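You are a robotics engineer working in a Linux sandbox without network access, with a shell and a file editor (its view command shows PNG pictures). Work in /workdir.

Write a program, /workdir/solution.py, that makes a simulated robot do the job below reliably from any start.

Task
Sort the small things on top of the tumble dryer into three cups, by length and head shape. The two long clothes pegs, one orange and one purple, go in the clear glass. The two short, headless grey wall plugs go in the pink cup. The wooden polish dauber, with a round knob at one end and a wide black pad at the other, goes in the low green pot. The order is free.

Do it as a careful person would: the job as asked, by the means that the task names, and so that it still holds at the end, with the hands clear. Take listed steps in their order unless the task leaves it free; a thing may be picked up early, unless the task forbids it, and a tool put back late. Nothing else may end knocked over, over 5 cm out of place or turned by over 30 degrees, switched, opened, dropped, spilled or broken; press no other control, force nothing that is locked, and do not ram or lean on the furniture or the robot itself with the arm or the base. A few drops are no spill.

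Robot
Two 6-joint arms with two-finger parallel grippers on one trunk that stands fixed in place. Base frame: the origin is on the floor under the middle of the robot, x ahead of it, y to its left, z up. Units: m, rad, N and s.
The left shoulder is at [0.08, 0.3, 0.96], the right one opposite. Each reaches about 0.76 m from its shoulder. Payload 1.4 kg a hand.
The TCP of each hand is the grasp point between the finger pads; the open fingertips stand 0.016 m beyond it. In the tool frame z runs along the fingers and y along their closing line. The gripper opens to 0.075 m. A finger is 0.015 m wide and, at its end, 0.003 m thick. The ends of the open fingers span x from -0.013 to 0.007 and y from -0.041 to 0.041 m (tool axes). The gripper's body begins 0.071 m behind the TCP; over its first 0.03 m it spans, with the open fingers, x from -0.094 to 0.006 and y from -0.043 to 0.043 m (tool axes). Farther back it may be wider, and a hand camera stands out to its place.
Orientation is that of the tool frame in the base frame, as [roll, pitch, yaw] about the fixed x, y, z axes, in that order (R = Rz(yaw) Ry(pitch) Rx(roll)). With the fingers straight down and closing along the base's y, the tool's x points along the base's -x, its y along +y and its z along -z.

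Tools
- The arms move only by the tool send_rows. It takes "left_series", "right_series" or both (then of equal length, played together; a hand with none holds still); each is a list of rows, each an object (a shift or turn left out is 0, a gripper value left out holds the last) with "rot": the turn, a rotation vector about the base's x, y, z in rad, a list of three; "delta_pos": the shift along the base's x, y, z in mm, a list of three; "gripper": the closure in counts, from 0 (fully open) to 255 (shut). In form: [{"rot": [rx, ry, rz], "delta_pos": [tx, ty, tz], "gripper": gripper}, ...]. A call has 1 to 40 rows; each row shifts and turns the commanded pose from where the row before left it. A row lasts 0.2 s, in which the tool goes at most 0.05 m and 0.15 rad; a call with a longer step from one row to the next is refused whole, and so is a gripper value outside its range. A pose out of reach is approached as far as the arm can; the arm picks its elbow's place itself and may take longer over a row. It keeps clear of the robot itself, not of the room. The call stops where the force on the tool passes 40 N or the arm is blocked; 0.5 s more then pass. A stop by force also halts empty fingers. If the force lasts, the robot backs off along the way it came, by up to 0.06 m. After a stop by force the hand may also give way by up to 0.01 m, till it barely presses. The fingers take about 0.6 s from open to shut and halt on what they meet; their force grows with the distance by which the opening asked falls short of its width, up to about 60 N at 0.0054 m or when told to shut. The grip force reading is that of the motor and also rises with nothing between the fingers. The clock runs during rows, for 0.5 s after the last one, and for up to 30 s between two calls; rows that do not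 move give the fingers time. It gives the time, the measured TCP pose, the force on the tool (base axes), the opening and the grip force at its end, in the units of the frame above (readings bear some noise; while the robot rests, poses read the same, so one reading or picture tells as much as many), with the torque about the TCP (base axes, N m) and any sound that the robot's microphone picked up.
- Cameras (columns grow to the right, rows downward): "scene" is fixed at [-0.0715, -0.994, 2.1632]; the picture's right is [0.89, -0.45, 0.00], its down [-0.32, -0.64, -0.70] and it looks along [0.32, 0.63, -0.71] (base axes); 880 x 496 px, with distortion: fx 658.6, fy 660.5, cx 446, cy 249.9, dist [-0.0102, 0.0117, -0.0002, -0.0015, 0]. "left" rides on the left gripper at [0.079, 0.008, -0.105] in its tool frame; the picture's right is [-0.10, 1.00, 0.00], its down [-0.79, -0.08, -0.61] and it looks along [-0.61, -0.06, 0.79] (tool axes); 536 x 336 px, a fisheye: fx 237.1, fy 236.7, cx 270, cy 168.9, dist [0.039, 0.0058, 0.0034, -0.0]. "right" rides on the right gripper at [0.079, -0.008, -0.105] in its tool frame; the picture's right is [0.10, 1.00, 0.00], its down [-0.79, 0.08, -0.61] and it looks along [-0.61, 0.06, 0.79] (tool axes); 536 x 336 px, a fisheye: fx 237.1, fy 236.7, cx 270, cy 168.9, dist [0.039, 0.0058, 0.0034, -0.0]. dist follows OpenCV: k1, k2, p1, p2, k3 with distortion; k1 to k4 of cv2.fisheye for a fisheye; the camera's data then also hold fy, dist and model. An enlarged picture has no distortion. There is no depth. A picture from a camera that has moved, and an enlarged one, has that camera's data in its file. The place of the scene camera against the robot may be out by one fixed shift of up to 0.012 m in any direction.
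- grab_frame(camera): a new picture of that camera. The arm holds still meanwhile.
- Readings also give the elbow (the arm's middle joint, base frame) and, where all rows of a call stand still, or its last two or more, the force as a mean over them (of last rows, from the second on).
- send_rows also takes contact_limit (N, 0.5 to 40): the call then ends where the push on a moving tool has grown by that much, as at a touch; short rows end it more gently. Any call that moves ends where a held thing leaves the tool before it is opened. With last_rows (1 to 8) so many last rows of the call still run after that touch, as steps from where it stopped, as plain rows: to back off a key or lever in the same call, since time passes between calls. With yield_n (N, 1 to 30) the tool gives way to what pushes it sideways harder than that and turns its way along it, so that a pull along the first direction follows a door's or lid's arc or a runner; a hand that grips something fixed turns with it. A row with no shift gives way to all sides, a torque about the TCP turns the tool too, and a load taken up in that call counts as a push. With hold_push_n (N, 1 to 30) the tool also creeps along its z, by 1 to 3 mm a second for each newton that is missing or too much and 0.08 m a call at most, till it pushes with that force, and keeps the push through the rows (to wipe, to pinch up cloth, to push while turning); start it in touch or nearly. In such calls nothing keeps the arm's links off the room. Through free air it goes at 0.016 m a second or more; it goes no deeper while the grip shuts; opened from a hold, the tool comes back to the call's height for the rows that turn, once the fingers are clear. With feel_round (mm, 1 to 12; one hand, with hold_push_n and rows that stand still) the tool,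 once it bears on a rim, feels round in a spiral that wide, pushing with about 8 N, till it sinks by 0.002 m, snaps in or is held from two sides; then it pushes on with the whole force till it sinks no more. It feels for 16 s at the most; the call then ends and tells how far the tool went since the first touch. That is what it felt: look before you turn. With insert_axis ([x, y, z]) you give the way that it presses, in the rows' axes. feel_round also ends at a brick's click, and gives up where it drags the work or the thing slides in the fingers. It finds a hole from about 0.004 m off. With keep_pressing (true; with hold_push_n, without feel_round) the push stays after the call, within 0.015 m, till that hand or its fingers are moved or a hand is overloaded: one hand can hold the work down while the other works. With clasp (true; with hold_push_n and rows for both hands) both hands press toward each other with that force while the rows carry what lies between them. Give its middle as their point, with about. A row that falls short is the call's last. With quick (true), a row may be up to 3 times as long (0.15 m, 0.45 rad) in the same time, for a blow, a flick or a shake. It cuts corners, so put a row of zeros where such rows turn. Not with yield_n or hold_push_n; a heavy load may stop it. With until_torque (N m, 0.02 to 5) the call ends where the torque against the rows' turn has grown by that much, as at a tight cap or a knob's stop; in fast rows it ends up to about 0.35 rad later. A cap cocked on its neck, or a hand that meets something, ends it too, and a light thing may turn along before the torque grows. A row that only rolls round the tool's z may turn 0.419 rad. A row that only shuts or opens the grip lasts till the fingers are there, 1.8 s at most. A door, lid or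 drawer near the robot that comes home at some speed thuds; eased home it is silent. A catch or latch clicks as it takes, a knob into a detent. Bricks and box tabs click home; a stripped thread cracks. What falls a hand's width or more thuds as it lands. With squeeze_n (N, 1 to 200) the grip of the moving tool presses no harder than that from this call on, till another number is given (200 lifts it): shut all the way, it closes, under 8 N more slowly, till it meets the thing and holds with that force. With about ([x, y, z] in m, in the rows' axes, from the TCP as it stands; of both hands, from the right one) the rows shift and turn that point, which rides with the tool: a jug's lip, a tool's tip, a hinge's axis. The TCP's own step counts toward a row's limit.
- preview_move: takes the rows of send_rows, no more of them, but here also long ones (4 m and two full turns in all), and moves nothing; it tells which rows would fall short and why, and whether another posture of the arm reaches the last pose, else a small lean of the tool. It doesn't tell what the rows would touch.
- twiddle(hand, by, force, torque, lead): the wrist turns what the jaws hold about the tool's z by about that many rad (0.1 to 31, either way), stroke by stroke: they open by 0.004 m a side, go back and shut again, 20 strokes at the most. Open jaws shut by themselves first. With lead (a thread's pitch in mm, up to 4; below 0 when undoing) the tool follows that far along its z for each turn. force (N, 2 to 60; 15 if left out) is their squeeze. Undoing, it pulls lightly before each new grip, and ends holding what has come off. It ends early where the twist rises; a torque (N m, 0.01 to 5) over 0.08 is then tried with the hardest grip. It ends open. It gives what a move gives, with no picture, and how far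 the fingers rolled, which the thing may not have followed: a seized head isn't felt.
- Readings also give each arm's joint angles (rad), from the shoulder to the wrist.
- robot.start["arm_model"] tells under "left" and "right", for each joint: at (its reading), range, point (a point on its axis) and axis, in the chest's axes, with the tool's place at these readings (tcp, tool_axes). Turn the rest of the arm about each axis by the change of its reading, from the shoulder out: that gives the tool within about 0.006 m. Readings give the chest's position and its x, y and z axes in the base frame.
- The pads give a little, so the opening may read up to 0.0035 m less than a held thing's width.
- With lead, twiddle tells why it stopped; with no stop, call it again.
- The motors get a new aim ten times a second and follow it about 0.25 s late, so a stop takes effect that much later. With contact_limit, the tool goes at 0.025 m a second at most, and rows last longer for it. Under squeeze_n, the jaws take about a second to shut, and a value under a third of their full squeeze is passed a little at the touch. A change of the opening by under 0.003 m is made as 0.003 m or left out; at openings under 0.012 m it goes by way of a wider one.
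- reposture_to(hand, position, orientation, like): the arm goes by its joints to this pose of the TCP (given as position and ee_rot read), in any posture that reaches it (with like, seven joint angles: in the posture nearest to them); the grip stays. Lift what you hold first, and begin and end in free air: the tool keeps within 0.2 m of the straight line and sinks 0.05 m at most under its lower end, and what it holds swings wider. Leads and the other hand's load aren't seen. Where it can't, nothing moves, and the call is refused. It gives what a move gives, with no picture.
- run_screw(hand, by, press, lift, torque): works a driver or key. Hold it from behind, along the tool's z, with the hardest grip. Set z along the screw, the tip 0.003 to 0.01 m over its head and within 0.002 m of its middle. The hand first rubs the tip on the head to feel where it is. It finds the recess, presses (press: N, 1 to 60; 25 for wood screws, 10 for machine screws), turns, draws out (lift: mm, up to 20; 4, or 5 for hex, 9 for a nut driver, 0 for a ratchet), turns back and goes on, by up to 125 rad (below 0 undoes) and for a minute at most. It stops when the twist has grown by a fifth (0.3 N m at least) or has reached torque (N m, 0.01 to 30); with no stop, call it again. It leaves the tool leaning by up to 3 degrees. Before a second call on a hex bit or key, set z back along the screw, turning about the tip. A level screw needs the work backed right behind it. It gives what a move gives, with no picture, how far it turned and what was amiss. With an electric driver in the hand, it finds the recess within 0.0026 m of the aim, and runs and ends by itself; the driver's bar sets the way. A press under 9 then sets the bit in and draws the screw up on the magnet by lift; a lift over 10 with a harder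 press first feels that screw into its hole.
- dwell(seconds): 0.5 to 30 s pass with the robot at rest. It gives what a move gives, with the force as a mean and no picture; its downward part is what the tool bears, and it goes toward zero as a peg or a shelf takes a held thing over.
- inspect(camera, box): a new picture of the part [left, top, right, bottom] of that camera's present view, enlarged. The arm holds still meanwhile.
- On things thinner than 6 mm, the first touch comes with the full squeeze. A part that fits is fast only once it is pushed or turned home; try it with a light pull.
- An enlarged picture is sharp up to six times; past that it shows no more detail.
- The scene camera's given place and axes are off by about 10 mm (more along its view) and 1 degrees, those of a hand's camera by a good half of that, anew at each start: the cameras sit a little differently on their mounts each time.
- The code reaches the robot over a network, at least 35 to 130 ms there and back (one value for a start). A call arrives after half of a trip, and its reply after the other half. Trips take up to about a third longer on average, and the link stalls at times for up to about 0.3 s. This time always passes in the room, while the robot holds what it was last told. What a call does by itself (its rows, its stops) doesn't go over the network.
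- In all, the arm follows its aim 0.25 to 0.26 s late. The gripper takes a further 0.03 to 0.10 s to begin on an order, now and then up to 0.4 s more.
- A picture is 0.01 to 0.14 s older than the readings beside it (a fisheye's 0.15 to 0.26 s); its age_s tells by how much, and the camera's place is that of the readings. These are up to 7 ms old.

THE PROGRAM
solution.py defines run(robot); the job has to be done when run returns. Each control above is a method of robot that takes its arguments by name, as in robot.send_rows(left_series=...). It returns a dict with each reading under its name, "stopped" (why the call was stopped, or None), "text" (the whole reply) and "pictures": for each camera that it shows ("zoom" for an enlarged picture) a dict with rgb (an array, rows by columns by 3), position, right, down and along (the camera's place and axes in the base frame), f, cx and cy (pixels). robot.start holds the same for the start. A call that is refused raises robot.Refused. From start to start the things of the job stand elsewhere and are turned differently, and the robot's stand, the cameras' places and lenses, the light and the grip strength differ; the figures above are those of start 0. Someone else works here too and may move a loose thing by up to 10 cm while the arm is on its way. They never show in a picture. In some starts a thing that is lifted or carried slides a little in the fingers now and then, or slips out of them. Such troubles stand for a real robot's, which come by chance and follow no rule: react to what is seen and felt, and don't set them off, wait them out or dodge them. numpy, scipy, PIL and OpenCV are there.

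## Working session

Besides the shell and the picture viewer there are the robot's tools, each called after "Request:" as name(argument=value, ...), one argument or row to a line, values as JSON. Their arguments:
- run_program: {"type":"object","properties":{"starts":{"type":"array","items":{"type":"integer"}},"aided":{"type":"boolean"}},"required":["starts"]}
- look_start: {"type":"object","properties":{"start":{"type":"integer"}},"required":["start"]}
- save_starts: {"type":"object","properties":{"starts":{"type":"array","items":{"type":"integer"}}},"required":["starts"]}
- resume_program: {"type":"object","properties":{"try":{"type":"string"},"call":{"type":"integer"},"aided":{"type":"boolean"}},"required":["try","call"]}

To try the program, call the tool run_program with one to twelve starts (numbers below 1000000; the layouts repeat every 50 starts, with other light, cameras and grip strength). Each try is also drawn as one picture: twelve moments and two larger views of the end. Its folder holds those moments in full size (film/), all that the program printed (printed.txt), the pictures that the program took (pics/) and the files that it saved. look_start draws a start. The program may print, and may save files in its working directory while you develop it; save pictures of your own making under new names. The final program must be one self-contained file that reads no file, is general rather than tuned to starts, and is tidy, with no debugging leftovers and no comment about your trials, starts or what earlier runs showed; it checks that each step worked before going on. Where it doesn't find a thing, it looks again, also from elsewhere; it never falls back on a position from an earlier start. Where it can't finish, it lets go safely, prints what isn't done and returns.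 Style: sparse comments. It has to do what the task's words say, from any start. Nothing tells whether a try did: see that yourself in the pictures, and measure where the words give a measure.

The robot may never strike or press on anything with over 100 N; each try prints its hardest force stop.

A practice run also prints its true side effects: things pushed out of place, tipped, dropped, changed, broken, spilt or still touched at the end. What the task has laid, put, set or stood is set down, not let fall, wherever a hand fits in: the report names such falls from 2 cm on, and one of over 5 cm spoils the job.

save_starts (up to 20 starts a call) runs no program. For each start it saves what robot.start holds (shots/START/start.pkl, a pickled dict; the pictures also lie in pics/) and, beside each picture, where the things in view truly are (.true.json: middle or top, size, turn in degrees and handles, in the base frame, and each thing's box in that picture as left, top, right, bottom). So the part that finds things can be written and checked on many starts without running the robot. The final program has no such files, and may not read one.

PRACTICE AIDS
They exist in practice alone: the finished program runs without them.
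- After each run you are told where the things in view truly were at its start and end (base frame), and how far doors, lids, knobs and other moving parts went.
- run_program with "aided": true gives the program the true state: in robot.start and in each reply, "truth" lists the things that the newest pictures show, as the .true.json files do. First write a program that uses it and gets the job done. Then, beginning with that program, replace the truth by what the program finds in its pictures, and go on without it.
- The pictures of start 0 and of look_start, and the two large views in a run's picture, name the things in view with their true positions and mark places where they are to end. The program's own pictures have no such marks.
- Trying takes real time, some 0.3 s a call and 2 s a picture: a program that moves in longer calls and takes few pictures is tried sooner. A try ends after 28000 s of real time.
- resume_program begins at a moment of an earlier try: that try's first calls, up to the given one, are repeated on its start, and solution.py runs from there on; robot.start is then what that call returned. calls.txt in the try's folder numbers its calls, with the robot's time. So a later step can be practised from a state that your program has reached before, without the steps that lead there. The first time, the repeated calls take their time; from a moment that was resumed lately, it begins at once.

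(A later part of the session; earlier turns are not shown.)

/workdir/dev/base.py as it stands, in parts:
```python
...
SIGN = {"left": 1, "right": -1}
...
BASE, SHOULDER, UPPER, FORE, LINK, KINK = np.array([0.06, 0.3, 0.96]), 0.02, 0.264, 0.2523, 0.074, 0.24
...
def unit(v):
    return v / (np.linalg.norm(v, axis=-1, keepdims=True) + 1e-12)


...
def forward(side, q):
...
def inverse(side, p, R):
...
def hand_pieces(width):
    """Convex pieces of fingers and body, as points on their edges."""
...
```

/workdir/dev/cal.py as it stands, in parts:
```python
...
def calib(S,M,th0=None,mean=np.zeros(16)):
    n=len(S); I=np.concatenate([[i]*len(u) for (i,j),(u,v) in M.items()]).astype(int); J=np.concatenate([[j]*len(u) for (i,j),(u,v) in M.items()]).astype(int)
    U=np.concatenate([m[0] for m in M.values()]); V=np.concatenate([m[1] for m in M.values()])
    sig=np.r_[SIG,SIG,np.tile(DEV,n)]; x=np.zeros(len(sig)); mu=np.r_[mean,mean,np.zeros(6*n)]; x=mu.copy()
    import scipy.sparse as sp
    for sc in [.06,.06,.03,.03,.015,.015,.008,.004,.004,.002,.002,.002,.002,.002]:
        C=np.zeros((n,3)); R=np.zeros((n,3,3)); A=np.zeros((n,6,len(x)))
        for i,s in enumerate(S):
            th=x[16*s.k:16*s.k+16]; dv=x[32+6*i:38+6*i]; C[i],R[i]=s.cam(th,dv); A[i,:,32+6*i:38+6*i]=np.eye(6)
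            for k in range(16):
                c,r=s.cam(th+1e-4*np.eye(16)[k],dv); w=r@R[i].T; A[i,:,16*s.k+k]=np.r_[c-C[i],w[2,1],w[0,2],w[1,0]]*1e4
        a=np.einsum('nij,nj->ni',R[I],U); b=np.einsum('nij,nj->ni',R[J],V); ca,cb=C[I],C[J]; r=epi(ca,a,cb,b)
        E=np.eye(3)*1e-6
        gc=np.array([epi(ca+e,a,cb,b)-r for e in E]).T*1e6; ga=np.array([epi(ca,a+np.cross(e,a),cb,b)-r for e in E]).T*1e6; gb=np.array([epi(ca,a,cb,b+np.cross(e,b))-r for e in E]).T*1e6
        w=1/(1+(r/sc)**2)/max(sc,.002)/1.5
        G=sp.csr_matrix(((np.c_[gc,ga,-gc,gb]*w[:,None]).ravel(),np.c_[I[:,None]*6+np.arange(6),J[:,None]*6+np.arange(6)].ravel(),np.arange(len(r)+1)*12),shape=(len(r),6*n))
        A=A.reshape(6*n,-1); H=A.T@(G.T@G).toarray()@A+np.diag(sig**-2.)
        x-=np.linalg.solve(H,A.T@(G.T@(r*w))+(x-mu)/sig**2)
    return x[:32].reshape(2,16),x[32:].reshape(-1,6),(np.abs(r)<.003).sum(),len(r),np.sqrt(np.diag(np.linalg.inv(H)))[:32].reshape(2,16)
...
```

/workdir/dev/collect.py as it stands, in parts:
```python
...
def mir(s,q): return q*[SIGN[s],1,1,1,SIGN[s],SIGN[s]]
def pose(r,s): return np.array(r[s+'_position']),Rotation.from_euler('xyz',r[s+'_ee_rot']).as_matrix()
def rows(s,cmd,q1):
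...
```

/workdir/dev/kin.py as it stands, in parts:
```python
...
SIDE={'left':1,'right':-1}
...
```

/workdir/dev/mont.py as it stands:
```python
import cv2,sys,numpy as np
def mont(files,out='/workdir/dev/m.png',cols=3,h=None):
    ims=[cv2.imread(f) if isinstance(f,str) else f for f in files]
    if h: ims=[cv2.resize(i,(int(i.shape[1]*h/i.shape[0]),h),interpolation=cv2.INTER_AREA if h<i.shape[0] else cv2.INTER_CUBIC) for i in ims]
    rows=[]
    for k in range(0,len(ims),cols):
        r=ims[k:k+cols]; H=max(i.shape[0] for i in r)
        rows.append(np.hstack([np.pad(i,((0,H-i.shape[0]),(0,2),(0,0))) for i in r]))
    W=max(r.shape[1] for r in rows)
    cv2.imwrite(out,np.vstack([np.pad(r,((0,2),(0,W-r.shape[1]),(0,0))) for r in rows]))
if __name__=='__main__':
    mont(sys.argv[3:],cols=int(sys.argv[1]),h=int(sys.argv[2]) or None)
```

```bash
cd /workdir; cat > dev/vis.py <<'E'
from base import *
from scipy import sparse

# Per arm: six joint offsets, six sags, the camera's shift and turn on its mount.
ARM_SPREAD = np.r_[np.radians([0.6, 0.5, 0.6, 2.5, 2.5, 2.0, 0.01, 0.5, 0.5, 1.5, 1.5, 0.01]),
                   [0.005] * 3, np.radians([0.4] * 3)]
VIEW_SPREAD = np.r_[[0.0005] * 3, np.radians([0.1] * 3)]


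def spin(v):
    return Rotation.from_rotvec(v).as_matrix()


def joint_error(q, params):
    """True joint angles less the read ones."""
    yaw, a, b, c, s, roll = np.moveaxis(q, -1, 0)
    tilt = np.pi - a - b - c
    hand = 0.2 * np.sin(tilt)
    fore = hand + FORE * np.sin(a + b - KINK)
    zero = 0 * yaw
    load = np.stack([zero, fore + UPPER * np.sin(a), fore, hand, 0.05 * np.tanh(8 * s * np.cos(tilt)) + 0.1 * s * np.cos(tilt), zero], -1)
    return params[..., :6] + params[..., 6:12] * load


def pose_of(reply, side):
    return np.array(reply[side + "_position"]), Rotation.from_euler("xyz", reply[side + "_ee_rot"]).as_matrix()


class View:
    """A hand camera's picture, with the place of the camera as calibrated."""

    def __init__(self, picture, side, reply):
        self.side, self.rgb = side, np.ascontiguousarray(picture["rgb"])
        self.focal = np.array([picture["f"], picture.get("fy", picture["f"])])
        self.middle = np.array([picture["cx"], picture["cy"]])
        self.lens = picture["dist"] if picture.get("model") == "fisheye" else None
        p, R = pose_of(reply, side)
        self.q, self.width = inverse(side, p, R), reply[side + "_width"]
        u, _, v = np.linalg.svd(np.array([picture["right"], picture["down"], picture["along"]]).T)
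        self.mount = R.T @ (picture["position"] - p), R.T @ u @ v
        self.slack = p - forward(side, self.q)[0]
        self.own = np.zeros(6)

    def camera(self, params):
        p, R = forward(self.side, self.q + joint_error(self.q, params))
        at = p + self.slack + np.einsum("...ij,...j->...i", R, self.mount[0] + params[..., 12:15])
        return at + self.own[:3], spin(self.own[3:]) @ R @ spin(params[..., 15:18]) @ self.mount[1]

    def place(self, params):
        self.at, self.axes = self.camera(params)
        self.in_tool = self.mount[0] + params[12:15], spin(params[15:18]) @ self.mount[1]

    def bend(self, t):
        return 1 + t * t * np.polyval(self.lens[::-1], t * t)

    def pixels(self, d):
        if self.lens is None:
            return d[..., :2] / np.maximum(d[..., 2:], 1e-3) * self.focal + self.middle
        r = np.hypot(d[..., :1], d[..., 1:2]) + 1e-12
        t = np.arctan2(r, d[..., 2:])
        return d[..., :2] / r * t * self.bend(t) * self.focal + self.middle

    def project(self, points):
        return self.pixels((points - self.at) @ self.axes)

    def rays(self, uv):
        xy = (uv - self.middle) / self.focal
        if self.lens is None:
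            return unit(np.c_[xy, np.ones(len(xy))])
        r = np.hypot(xy[:, :1], xy[:, 1:]) + 1e-12
        t = r
        for _ in range(10):
            t = r / self.bend(t)
        return np.c_[xy / r * np.sin(t), np.cos(t)]

    def on_level(self, uv, z):
        d = self.rays(uv) @ self.axes.T
        return self.at + d * (z - self.at[2]) / np.minimum(d[:, 2:], -1e-3)

    def clear(self, grow):
        """Where the picture shows the room, not the hand or the lens's dark corners."""
        mask = np.ones(self.rgb.shape[:2], np.uint8)
        for piece in hand_pieces(self.width):
            uv = self.pixels((piece - self.in_tool[0]) @ self.in_tool[1])
            cv2.fillConvexPoly(mask, cv2.convexHull(np.clip(uv, -4000, 4000).round().astype(np.int32)), 0)
        if self.lens is not None:
            v, u = np.indices(mask.shape)
            mask[np.hypot(u - self.middle[0], v - self.middle[1]) > 0.49 * mask.shape[1]] = 0
        size = 2 * int(grow * self.focal[0]) + 1
        return cv2.erode(mask, cv2.getStructuringElement(cv2.MORPH_ELLIPSE, (size, size)))


def skew_of(at_a, a, at_b, b):
    """The angle by which two lines of sight miss each other."""
    na, nb = np.cross(at_b - at_a, a), np.cross(at_b - at_a, b)
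    return np.sum(na * b, 1) / np.sqrt(np.sum(na * na + nb * nb, 1) + 1e-12)


class Calibration:
    """Finds the arms' joint errors and camera mounts from what their pictures have in common."""

    def __init__(self):
        self.params = {side: np.zeros(len(ARM_SPREAD)) for side in SIGN}
        self.views, self.pairs = [], []
        self.sift = cv2.SIFT_create(contrastThreshold=0.012, enable_precise_upscale=True)

    def add(self, view):
        view.place(self.params[view.side])
        keys, marks = self.sift.detectAndCompute(cv2.cvtColor(view.rgb, cv2.COLOR_RGB2GRAY), view.clear(0.05))
        if len(keys) < 20:
            return
        view.keys = view.rays(np.array([k.pt for k in keys]))
        view.marks = np.sqrt(marks / marks.sum(1, keepdims=True))
        for k, other in enumerate(self.views):
            if np.linalg.norm(view.at - other.at) > 0.02:
                like = view.marks @ other.marks.T
                best, top = like.argmax(1), np.partition(like, -2, axis=1)[:, -2:]
                good = (1 - top[:, 1] < 0.6 * (1 - top[:, 0])) & (like.argmax(0)[best] == np.arange(len(best)))
                self.pairs.append(np.c_[np.tile([len(self.views), k], (good.sum(), 1)), view.keys[good], other.keys[best[good]]][:200])
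        self.views.append(view)

    def solve(self, gates):
        pairs, n, m = np.vstack(self.pairs), len(self.views), len(ARM_SPREAD)
        i, j = pairs[:, :2].astype(int).T
        spread = np.r_[ARM_SPREAD, ARM_SPREAD, np.tile(VIEW_SPREAD, n)]
        x = np.concatenate([self.params[side] for side in SIGN] + [v.own for v in self.views])
        for gate in gates:
            chain = np.zeros((n, 6, len(x)))
            for k, v in enumerate(self.views):
                at, axes = v.camera(self.params[v.side] + 1e-5 * np.eye(m))
                w = axes @ v.axes.T
                first = m * list(SIGN).index(v.side)
                chain[k, :, first:first + m] = np.c_[at - v.at, w[:, 2, 1], w[:, 0, 2], w[:, 1, 0]].T * 1e5
                chain[k, :, 2 * m + 6 * k:2 * m + 6 * k + 6] = np.eye(6)
            chain = chain.reshape(6 * n, -1)
            at, axes = np.array([v.at for v in self.views]), np.array([v.axes for v in self.views])
            a, b = np.einsum("nij,nj->ni", axes[i], pairs[:, 2:5]), np.einsum("nij,nj->ni", axes[j], pairs[:, 5:8])
            miss = skew_of(at[i], a, at[j], b)
            steps = 1e-6 * np.eye(3)
            shift = np.array([skew_of(at[i] + e, a, at[j], b) - miss for e in steps]).T
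            turn_a = np.array([skew_of(at[i], a + np.cross(e, a), at[j], b) - miss for e in steps]).T
            turn_b = np.array([skew_of(at[i], a, at[j], b + np.cross(e, b)) - miss for e in steps]).T
            weight = 1 / (1 + (miss / gate) ** 2) / (1.5 * gate)
            slope = np.c_[shift, turn_a, -shift, turn_b] * 1e6 * weight[:, None]
            columns = np.c_[6 * i[:, None] + np.arange(6), 6 * j[:, None] + np.arange(6)]
            J = sparse.csr_matrix((slope.ravel(), columns.ravel(), 12 * np.arange(len(miss) + 1)), (len(miss), 6 * n))
            x = x - np.linalg.solve(chain.T @ (J.T @ J) @ chain + np.diag(spread ** -2.0),
                                    chain.T @ (J.T @ (miss * weight)) + x / spread ** 2)
            self.params = dict(zip(SIGN, x[:2 * m].reshape(2, m)))
            for v, own in zip(self.views, x[2 * m:].reshape(n, 6)):
                v.own = own
                v.place(self.params[v.side])
        return int(np.sum(np.abs(miss) < 0.003))
E
cat > dev/load.py <<'E'
import sys,pickle,glob; sys.path.insert(0,'/workdir/dev')
from vis import *
from mont import mont
np.set_printoptions(precision=2,suppress=True,linewidth=180)
GATES=[.06,.06,.03,.03,.015,.015,.008,.004,.004]+[.002]*5
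def truth(st,log):
    T={}
    for th in [st['truth']]+[l[3] for l in log]:
        for t in th or []:
            p=t.get('centre',t.get('top')); n={'dose cup':'pink dosing cup','travel pot':'green travel pot'}.get(t['name'],t['name'])
            if 'jaw' in n: T.setdefault(n,[t]); continue
            if not any(np.hypot(p[0]-o['xy'][0],p[1]-o['xy'][1])<.012 for o in T.get(n,[])): t['xy']=np.array(p[:2]); T.setdefault(n,[]).append(t)
    return T
def load(run,start=True):
    st,log,sc=pickle.load(open(f'/workdir/runs/{run}/log.pkl','rb'))
    cal=Calibration(); V=[View(l[2],l[0],l[1]) for l in log]
    for v in V+([View(st['pictures'][s],s,st) for s in SIGN] if start else []): cal.add(v)
    n=cal.solve(GATES); return cal,V,truth(st,log),n,st
RUNS=['006_start%d'%s for s in (0,2,3,4,5,7,10,12,14,15,17,30)]
if __name__=='__main__':
    for run in RUNS:
        cal,V,T,n,st=load(run); own=np.array([v.own for v in cal.views])
        print(run,n,sum(map(len,cal.pairs)),'own',own[:,:3].std()*1000,np.degrees(own[:,3:].std()))
        for t in cal.params.values(): print('   ',np.degrees(t[:6]),np.degrees(t[7:11]),t[12:15]*1000,np.degrees(t[15:]))
        if run in('006_start3',):
            X,Y=np.meshgrid(np.arange(.85,.3,-.0015),np.arange(.33,-.36,-.0015),indexing='ij'); out=[]
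            for v in V[:10]:
                uv=v.project(np.stack([X,Y,0*X+.854],-1)).astype(np.float32); im=cv2.remap(v.rgb[:,:,::-1]*v.clear(.01)[...,None],uv[...,0],uv[...,1],cv2.INTER_CUBIC)
                for n,ts in T.items():
                    for t in ts:
                        if 'xy' in t: cv2.circle(im,(int(round((.33-t['xy'][1])/.0015)),int(round((.85-t['xy'][0])/.0015))),1,(0,0,255),-1)
                out.append(im)
            mont(out[:4]+out[5:9],cols=4)
E
cd dev; time python load.py
```

```text
006_start0 538 1222 own 0.06265374440526686 0.038889714824506476
    [-0.49 -0.02  0.26  1.46  1.18 -2.2 ] [ 0.08  0.13  0.65 -1.21] [-0.24  0.86  0.65] [-0.19 -0.5  -0.1 ]
    [-0.22  0.12 -0.05  2.07 -0.43 -1.48] [ 0.3   0.13  1.06 -1.04] [ 0.46 -4.31  3.92] [-0.32 -0.65  0.  ]
006_start2 439 1241 own 0.06902811519823186 0.03708597448585916
    [ 0.52  0.26 -0.06  2.63  1.9   5.68] [ 0.2   0.1   1.07 -0.78] [ 4.63  2.22 -0.71] [-0.09 -1.01  0.2 ]
    [ 0.44 -0.09 -0.11 -2.22  0.67  1.38] [ 0.37  0.2   1.33 -1.07] [-0.67 -1.68 -7.17] [-0.43  0.07  0.08]
006_start3 967 1580 own 0.06455773968187416 0.06488911527098205
    [-0.53  0.08  0.22  3.56  1.38  0.43] [ 0.25  0.18  1.23 -2.19] [ 5.81 -4.59 -1.9 ] [-0.3  -0.19  0.09]
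    [-0.24  0.17 -0.07  3.51  1.57  0.65] [ 0.4   0.21  1.52 -1.38] [-0.09  1.96  1.07] [-0.22 -0.23 -0.  ]
006_start4 826 1527 own 0.0782860161703424 0.06595578348304856
    [ 0.01  0.24 -0.13  0.55  0.72 -3.69] [ 0.48  0.22  1.89 -1.95] [ 2.9   6.59 -3.88] [-0.1  -0.6  -0.24]
    [ 0.35 -0.14 -0.15  0.15 -0.59  0.72] [ 0.27  0.17  1.44 -1.87] [ 0.91 -0.06 -9.05] [-0.38 -0.4   0.03]
006_start5 536 1315 own 0.06986906751786509 0.045334379016518024
    [-1.28  0.05  0.37 -0.88  4.   -1.65] [-0.07  0.12  0.51 -2.02] [-6.78  3.58  3.65] [-0.31 -0.56 -0.12]
    [-0.19 -0.03 -0.38  2.23 -1.93  0.85] [ 0.22 -0.07  0.25 -0.88] [-0.37  4.6  -3.5 ] [ 0.07 -0.09 -0.03]
006_start7 583 1561 own 0.05249680356296202 0.06464807787532384
    [ 0.55  0.29 -0.09  4.18  0.43  1.5 ] [ 0.28  0.21  1.99 -1.33] [-3.46  0.38 -5.44] [ 0.52 -0.23  0.05]
    [ 0.48 -0.13 -0.06 -4.21  0.77  1.81] [ 0.12  0.07  0.75 -1.32] [-1.54  3.91 -0.39] [-0.36 -0.27  0.02]
006_start10 626 1348 own 0.060475237407136714 0.055162966322078316
    [-0.31 -0.09 -0.06 -0.79  0.86 -1.08] [ 0.21  0.07  0.79 -1.45] [ 5.59 -4.8   0.76] [ 0.17 -0.3   0.03]
    [-0.05  0.19  0.16 -1.19 -0.44  0.81] [ 0.31  0.11  0.73 -0.58] [-6.52 -0.78  6.56] [ 0.15 -0.46  0.05]
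006_start12 878 1730 own 0.05794590800768171 0.05972186990560194
    [-0.3   0.24  0.22 -1.48  1.28 -1.18] [ 0.31  0.15  0.75 -1.94] [-0.55 -0.23  1.67] [ 0.43  0.11 -0.04]
    [ 0.3  -0.02 -0.03  0.71 -1.93  0.38] [ 0.43  0.24  1.55 -1.28] [ 4.61 -4.32 -0.36] [-0.26 -0.1   0.07]
006_start14 982 1710 own 0.07638373719753218 0.06284402462766481
    [-0.32  0.12 -0.09  5.33  1.67  0.19] [ 0.34  0.12  1.17 -2.04] [ 0.37 -0.07 -0.49] [-0.17  0.07  0.01]
    [ 0.1   0.54  0.49  3.87  0.26 -0.4 ] [ 0.41  0.29  1.62 -0.92] [-6.61  3.68  0.85] [ 0.09 -0.3  -0.06]
006_start15 374 1124 own 0.04493844426166616 0.029207649551266354
    [ 0.53  0.4   0.05  3.43 -0.17  4.29] [ 0.26  0.12  0.82 -1.16] [-2.17  6.67  0.71] [ 0.36 -0.22  0.08]
    [ 0.71 -0.14 -0.01  0.91 -1.42 -0.12] [ 0.05  0.08  0.77 -0.25] [ 2.83  3.31 -3.86] [-0.16 -0.19 -0.05]
006_start17 901 1552 own 0.07644478339559195 0.0804868499291896
    [-0.04 -0.2  -0.12 -2.45 -0.85  2.09] [ 0.33  0.19  1.73 -1.8 ] [ 5.58 -2.17 -4.46] [-0.05 -0.41  0.12]
    [-0.28  0.08 -0.08 -2.12  0.28 -0.73] [ 0.39  0.2   1.52 -1.46] [ 8.57 -0.48  0.74] [-0.12 -0.28 -0.03]
006_start30 736 1408 own 0.057037140062425634 0.05276714583780037
    [-0.2   0.2  -0.24 -0.8  -0.67  0.89] [ 0.44  0.14  1.36 -1.08] [ 3.04  0.48 -6.49] [-0.22 -0.08  0.03]
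    [ 0.43  0.31  0.15 -0.54 -2.8  -0.72] [ 0.31  0.12  0.63 -0.65] [-5.03  1.72 -1.06] [-0.16  0.36 -0.05]
real	0m10.982s
user	0m19.700s
sys	0m1.293s
```

View /workdir/dev/m.png

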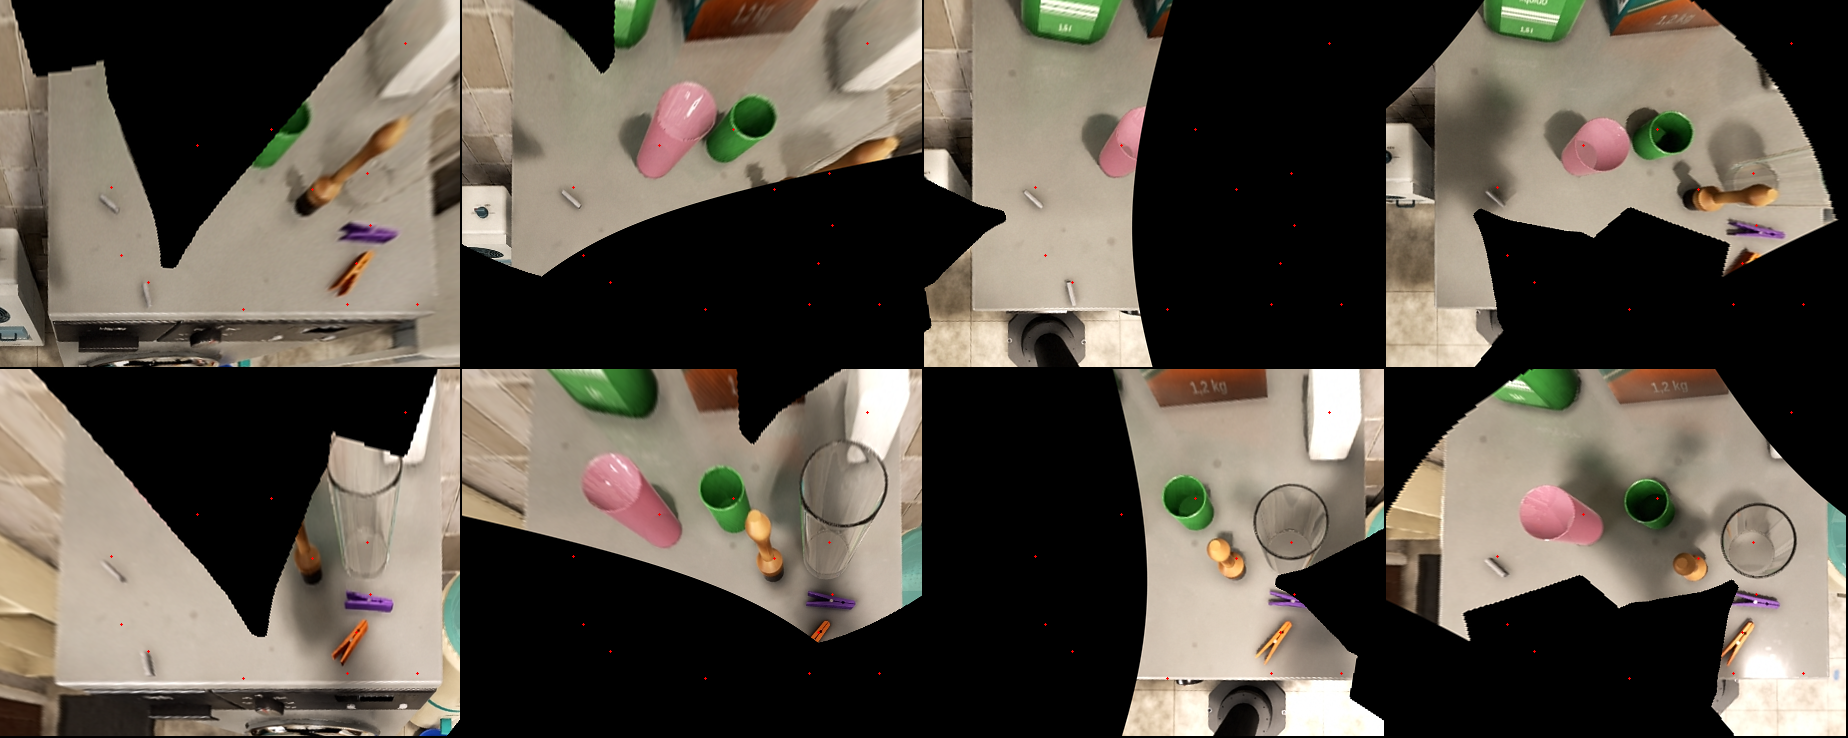

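```bash
cd /workdir/dev; cat > chk.py <<'E'
from load import *
def purple(v):
    h=cv2.cvtColor(v.rgb,cv2.COLOR_RGB2HSV); m=((h[...,0]>122)&(h[...,0]<150)&(h[...,1]>80)&(h[...,2]>30)).astype(np.uint8)
    n,l,s,c=cv2.connectedComponentsWithStats(m)
    if n<2: return
    k=1+s[1:,4].argmax()
    if s[k,4]<60 or not v.clear(.02)[l==k].all(): return
    return c[k]
for run in RUNS:
    cal,V,T,n,st=load(run); t=T['purple clothes peg'][0]; a=np.radians(t['yaw']); c=t['xy']+.0045*np.array([np.sin(a),-np.cos(a)])
    out=[]
    for s in SIGN:
        L=[(v,purple(v)) for v in cal.views if v.side==s]; L=[(v,u) for v,u in L if u is not None]
        if len(L)<2: out.append(None); continue
        A=np.zeros((3,3)); b=np.zeros(3)
        for v,u in L:
            d=v.axes@v.rays(u[None])[0]; M=np.eye(3)-np.outer(d,d); A+=M; b+=M@v.at
        out.append(((np.linalg.solve(A,b)-np.r_[c,.856])*1000).round(1))
    print(run,out,'j4',[round(np.degrees(p[3]),1) for p in cal.params.values()],'j5',[round(np.degrees(p[4]),1) for p in cal.params.values()],'j6',[round(np.degrees(p[5]),1) for p in cal.params.values()])
E
python chk.py
python - <<'E'
from cal import *
import cal as K
for run in ('004_start8','004_start1'):
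    st,log=pickle.load(open(f'/workdir/runs/{run}/log.pkl','rb')); th,ref=pickle.load(open(f'/workdir/runs/{run}/ref.pkl','rb'))
    t=[t for t in st['truth'] if t['name']=='purple clothes peg'][0]; a=np.radians(t['yaw']); c=np.array(t['centre'][:2])+.0045*np.array([np.sin(a),-np.cos(a)])
    for s in SIDE:
        A=np.zeros((3,3)); b=np.zeros(3); n=0
        for l,(C,R) in zip(log,ref):
            if l[0]!=s: continue
            h=cv2.cvtColor(l[2]['rgb'],cv2.COLOR_RGB2HSV); m=((h[...,0]>122)&(h[...,0]<150)&(h[...,1]>80)&(h[...,2]>30)).astype(np.uint8)
            k,_,S,cc=cv2.connectedComponentsWithStats(m)
            if k<2 or S[1:,4].max()<60: continue
            d=R@rays(l[2],cc[1+S[1:,4].argmax()])[0]; x=C+d*(.856-C[2])/d[2]
            if np.linalg.norm(x[:2]-c)>.04: continue
            M=np.eye(3)-np.outer(d,d); A+=M; b+=M@C; n+=1
        print(run,s,n,(np.linalg.solve(A,b)-np.r_[c,.856])*1000)
E
```

```text
006_start0 [array([-8. , -3.2, -2.3]), array([-6. , -1.3, -8.8])] j4 [np.float64(1.5), np.float64(2.1)] j5 [np.float64(1.2), np.float64(-0.4)] j6 [np.float64(-2.2), np.float64(-1.5)]
006_start2 [None, array([ 3.1, 10.4, -2.5])] j4 [np.float64(2.6), np.float64(-2.2)] j5 [np.float64(1.9), np.float64(0.7)] j6 [np.float64(5.7), np.float64(1.4)]
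006_start3 [array([-14.5,  -2.7,  -5.5]), array([-15.3,   4. ,  -4.6])] j4 [np.float64(3.6), np.float64(3.5)] j5 [np.float64(1.4), np.float64(1.6)] j6 [np.float64(0.4), np.float64(0.7)]
006_start4 [array([ 1.9, -0. , -4.3]), array([-2.9, -7.9,  8.2])] j4 [np.float64(0.5), np.float64(0.2)] j5 [np.float64(0.7), np.float64(-0.6)] j6 [np.float64(-3.7), np.float64(0.7)]
006_start5 [array([ 2.7,  1.2, -5. ]), array([-5.3, -4.6, -6.2])] j4 [np.float64(-0.9), np.float64(2.2)] j5 [np.float64(4.0), np.float64(-1.9)] j6 [np.float64(-1.6), np.float64(0.8)]
006_start7 [array([ -4.4, -25.1, -17.4]), array([24.4,  5.1,  2. ])] j4 [np.float64(4.2), np.float64(-4.2)] j5 [np.float64(0.4), np.float64(0.8)] j6 [np.float64(1.5), np.float64(1.8)]
006_start10 [array([ 2.5, -2.2, -2.4]), array([-2.7, -1.6,  1.1])] j4 [np.float64(-0.8), np.float64(-1.2)] j5 [np.float64(0.9), np.float64(-0.4)] j6 [np.float64(-1.1), np.float64(0.8)]
006_start12 [array([ 2.5, -3.9, -9.9]), array([-1.1, -2.9, -8.7])] j4 [np.float64(-1.5), np.float64(0.7)] j5 [np.float64(1.3), np.float64(-1.9)] j6 [np.float64(-1.2), np.float64(0.4)]
006_start14 [array([-18.5,  -9. ,  -8.7]), array([-18. ,  -1.5,  -1.8])] j4 [np.float64(5.3), np.float64(3.9)] j5 [np.float64(1.7), np.float64(0.3)] j6 [np.float64(0.2), np.float64(-0.4)]
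006_start15 [array([-12.4,  -5.7,  -1.9]), array([-2.8, -9. , -0.3])] j4 [np.float64(3.4), np.float64(0.9)] j5 [np.float64(-0.2), np.float64(-1.4)] j6 [np.float64(4.3), np.float64(-0.1)]
006_start17 [array([  9.8,  -8.8, -10.8]), array([ 9.9, -1.7, -9.8])] j4 [np.float64(-2.5), np.float64(-2.1)] j5 [np.float64(-0.8), np.float64(0.3)] j6 [np.float64(2.1), np.float64(-0.7)]
006_start30 [array([-0.9, -9.6, -3.1]), array([-0.2, -9.9, -1.8])] j4 [np.float64(-0.8), np.float64(-0.5)] j5 [np.float64(-0.7), np.float64(-2.8)] j6 [np.float64(0.9), np.float64(-0.7)]
004_start8 left 32 [-6.48 -7.78 -3.61]
004_start8 right 28 [-7.52 -6.41  0.44]
004_start1 left 31 [-17.38  16.14   6.05]
004_start1 right 28 [-15.46   0.11   0.61]
```

```bash
cd /workdir; ls; ls dev; ls runs; cat dev/base.py
```

```text
dev
pics
runs
shots
solution.py
start0
__pycache__
base.py
cal.py
cam.py
chk.py
collect.py
fit.py
kin.py
lay.py
load.py
m.png
m1.png
mont.py
sfm.py
shape.py
survey_o.py
survey_t.py
t1.py
vis.py
003_start4
004_start1
004_start8
005_start4
006_start0
006_start10
006_start12
006_start14
006_start15
006_start17
006_start2
006_start3
006_start30
006_start4
006_start5
006_start7
import cv2
import numpy as np
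from scipy.spatial.transform import Rotation

SIGN = {"left": 1, "right": -1}
UP = np.array([0.0, 0.0, 1.0])
TABLE = 0.85
OPENING = 0.075

# Arm geometry. Joints: yaw, shoulder, elbow, wrist pitch, wrist yaw, roll.
BASE, SHOULDER, UPPER, FORE, LINK, KINK = np.array([0.06, 0.3, 0.96]), 0.02, 0.264, 0.2523, 0.074, 0.24
WRIST = np.array([-0.0436, 0.0, -0.1665])
DOWN = np.diag([-1.0, 1.0, -1.0])
LOW = np.array([-1.6, -1.45, 0.46, -1.49, -1.4, -2.01])
HIGH = np.array([1.6, 1.9, 2.95, 1.49, 1.4, 2.01])
# Finger sections along the tool's z: z, x of the back edge, thickness.
FINGER = np.array([[16, -7, 2.5], [4, -15, 4.5], [-10, -27, 7.5], [-19, -35, 10.5],
                   [-40, -55, 18.5], [-49, -70, 22], [-55, -93, 25], [-70, -93, 26]]) / 1000
FRONT = 0.0065
CAMERA = np.array([0.087, 0.0, -0.115])


def turn(axis, angle):
    angle = np.asarray(angle, float)
    i, j = (axis + 1) % 3, (axis + 2) % 3
    R = np.zeros(angle.shape + (3, 3))
    R[..., axis, axis] = 1
    R[..., i, i] = R[..., j, j] = np.cos(angle)
    R[..., j, i] = np.sin(angle)
    R[..., i, j] = -np.sin(angle)
    return R


def unit(v):
    return v / (np.linalg.norm(v, axis=-1, keepdims=True) + 1e-12)


def aim(yaw, tilt, side=0.0, roll=0.0):
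    return turn(2, yaw) @ turn(1, -np.asarray(tilt)) @ turn(0, side) @ DOWN @ turn(2, roll)


def base_of(side):
    return BASE * [1, SIGN[side], 1]


def forward(side, q):
    yaw, a, b, c, s, roll = np.moveaxis(np.asarray(q, float), -1, 0)
    tilt = np.pi - a - b - c
    r = SHOULDER + UPPER * np.sin(a) + FORE * np.sin(a + b - KINK) + LINK * np.sin(tilt)
    z = UPPER * np.cos(a) + FORE * np.cos(a + b - KINK) - LINK * np.cos(tilt)
    R = aim(yaw, tilt, s, roll)
    return base_of(side) + np.stack([r * np.cos(yaw), r * np.sin(yaw), z], -1) - R @ WRIST, R


def inverse(side, p, R):
    w = p + R @ WRIST - base_of(side)
    yaw = np.arctan2(w[..., 1], w[..., 0])
    A = turn(2, -yaw) @ R
    s = np.arcsin(np.clip(A[..., 1, 2], -1, 1))
    tilt = np.arctan2(A[..., 0, 2], -A[..., 2, 2])
    roll = np.arctan2(A[..., 1, 0], A[..., 1, 1])
    r = np.hypot(w[..., 0], w[..., 1]) - SHOULDER - LINK * np.sin(tilt)
    z = w[..., 2] + LINK * np.cos(tilt)
    bend = np.arccos(np.clip((r * r + z * z - UPPER ** 2 - FORE ** 2) / (2 * UPPER * FORE), -1, 1))
    a = np.arctan2(r, z) - np.arctan2(FORE * np.sin(bend), UPPER + FORE * np.cos(bend))
    return np.stack([yaw, a, bend + KINK, np.pi - a - bend - KINK - tilt, s, roll], -1)


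def box(x, y, z):
    return np.stack(np.meshgrid(x, y, z), -1).reshape(-1, 3)


def hand_pieces(width):
    """Convex pieces of fingers and body, as points on their edges."""
    pieces = []
    for sign in (1, -1):
        for a, b in zip(FINGER, FINGER[1:]):
            pieces.append(np.vstack([box(np.linspace(back, FRONT, 4), sign * (width / 2 + np.array([0, thick])), [z])
                                     for z, back, thick in np.linspace(a, b, 3)]))
    pieces.append(box([-0.094, FRONT], np.linspace(-0.044, 0.044, 7), [-0.063, -0.09]))
    pieces.append(box([-0.07, -0.014], np.linspace(-0.03, 0.03, 5), [-0.09, -0.15]))
    return pieces
```

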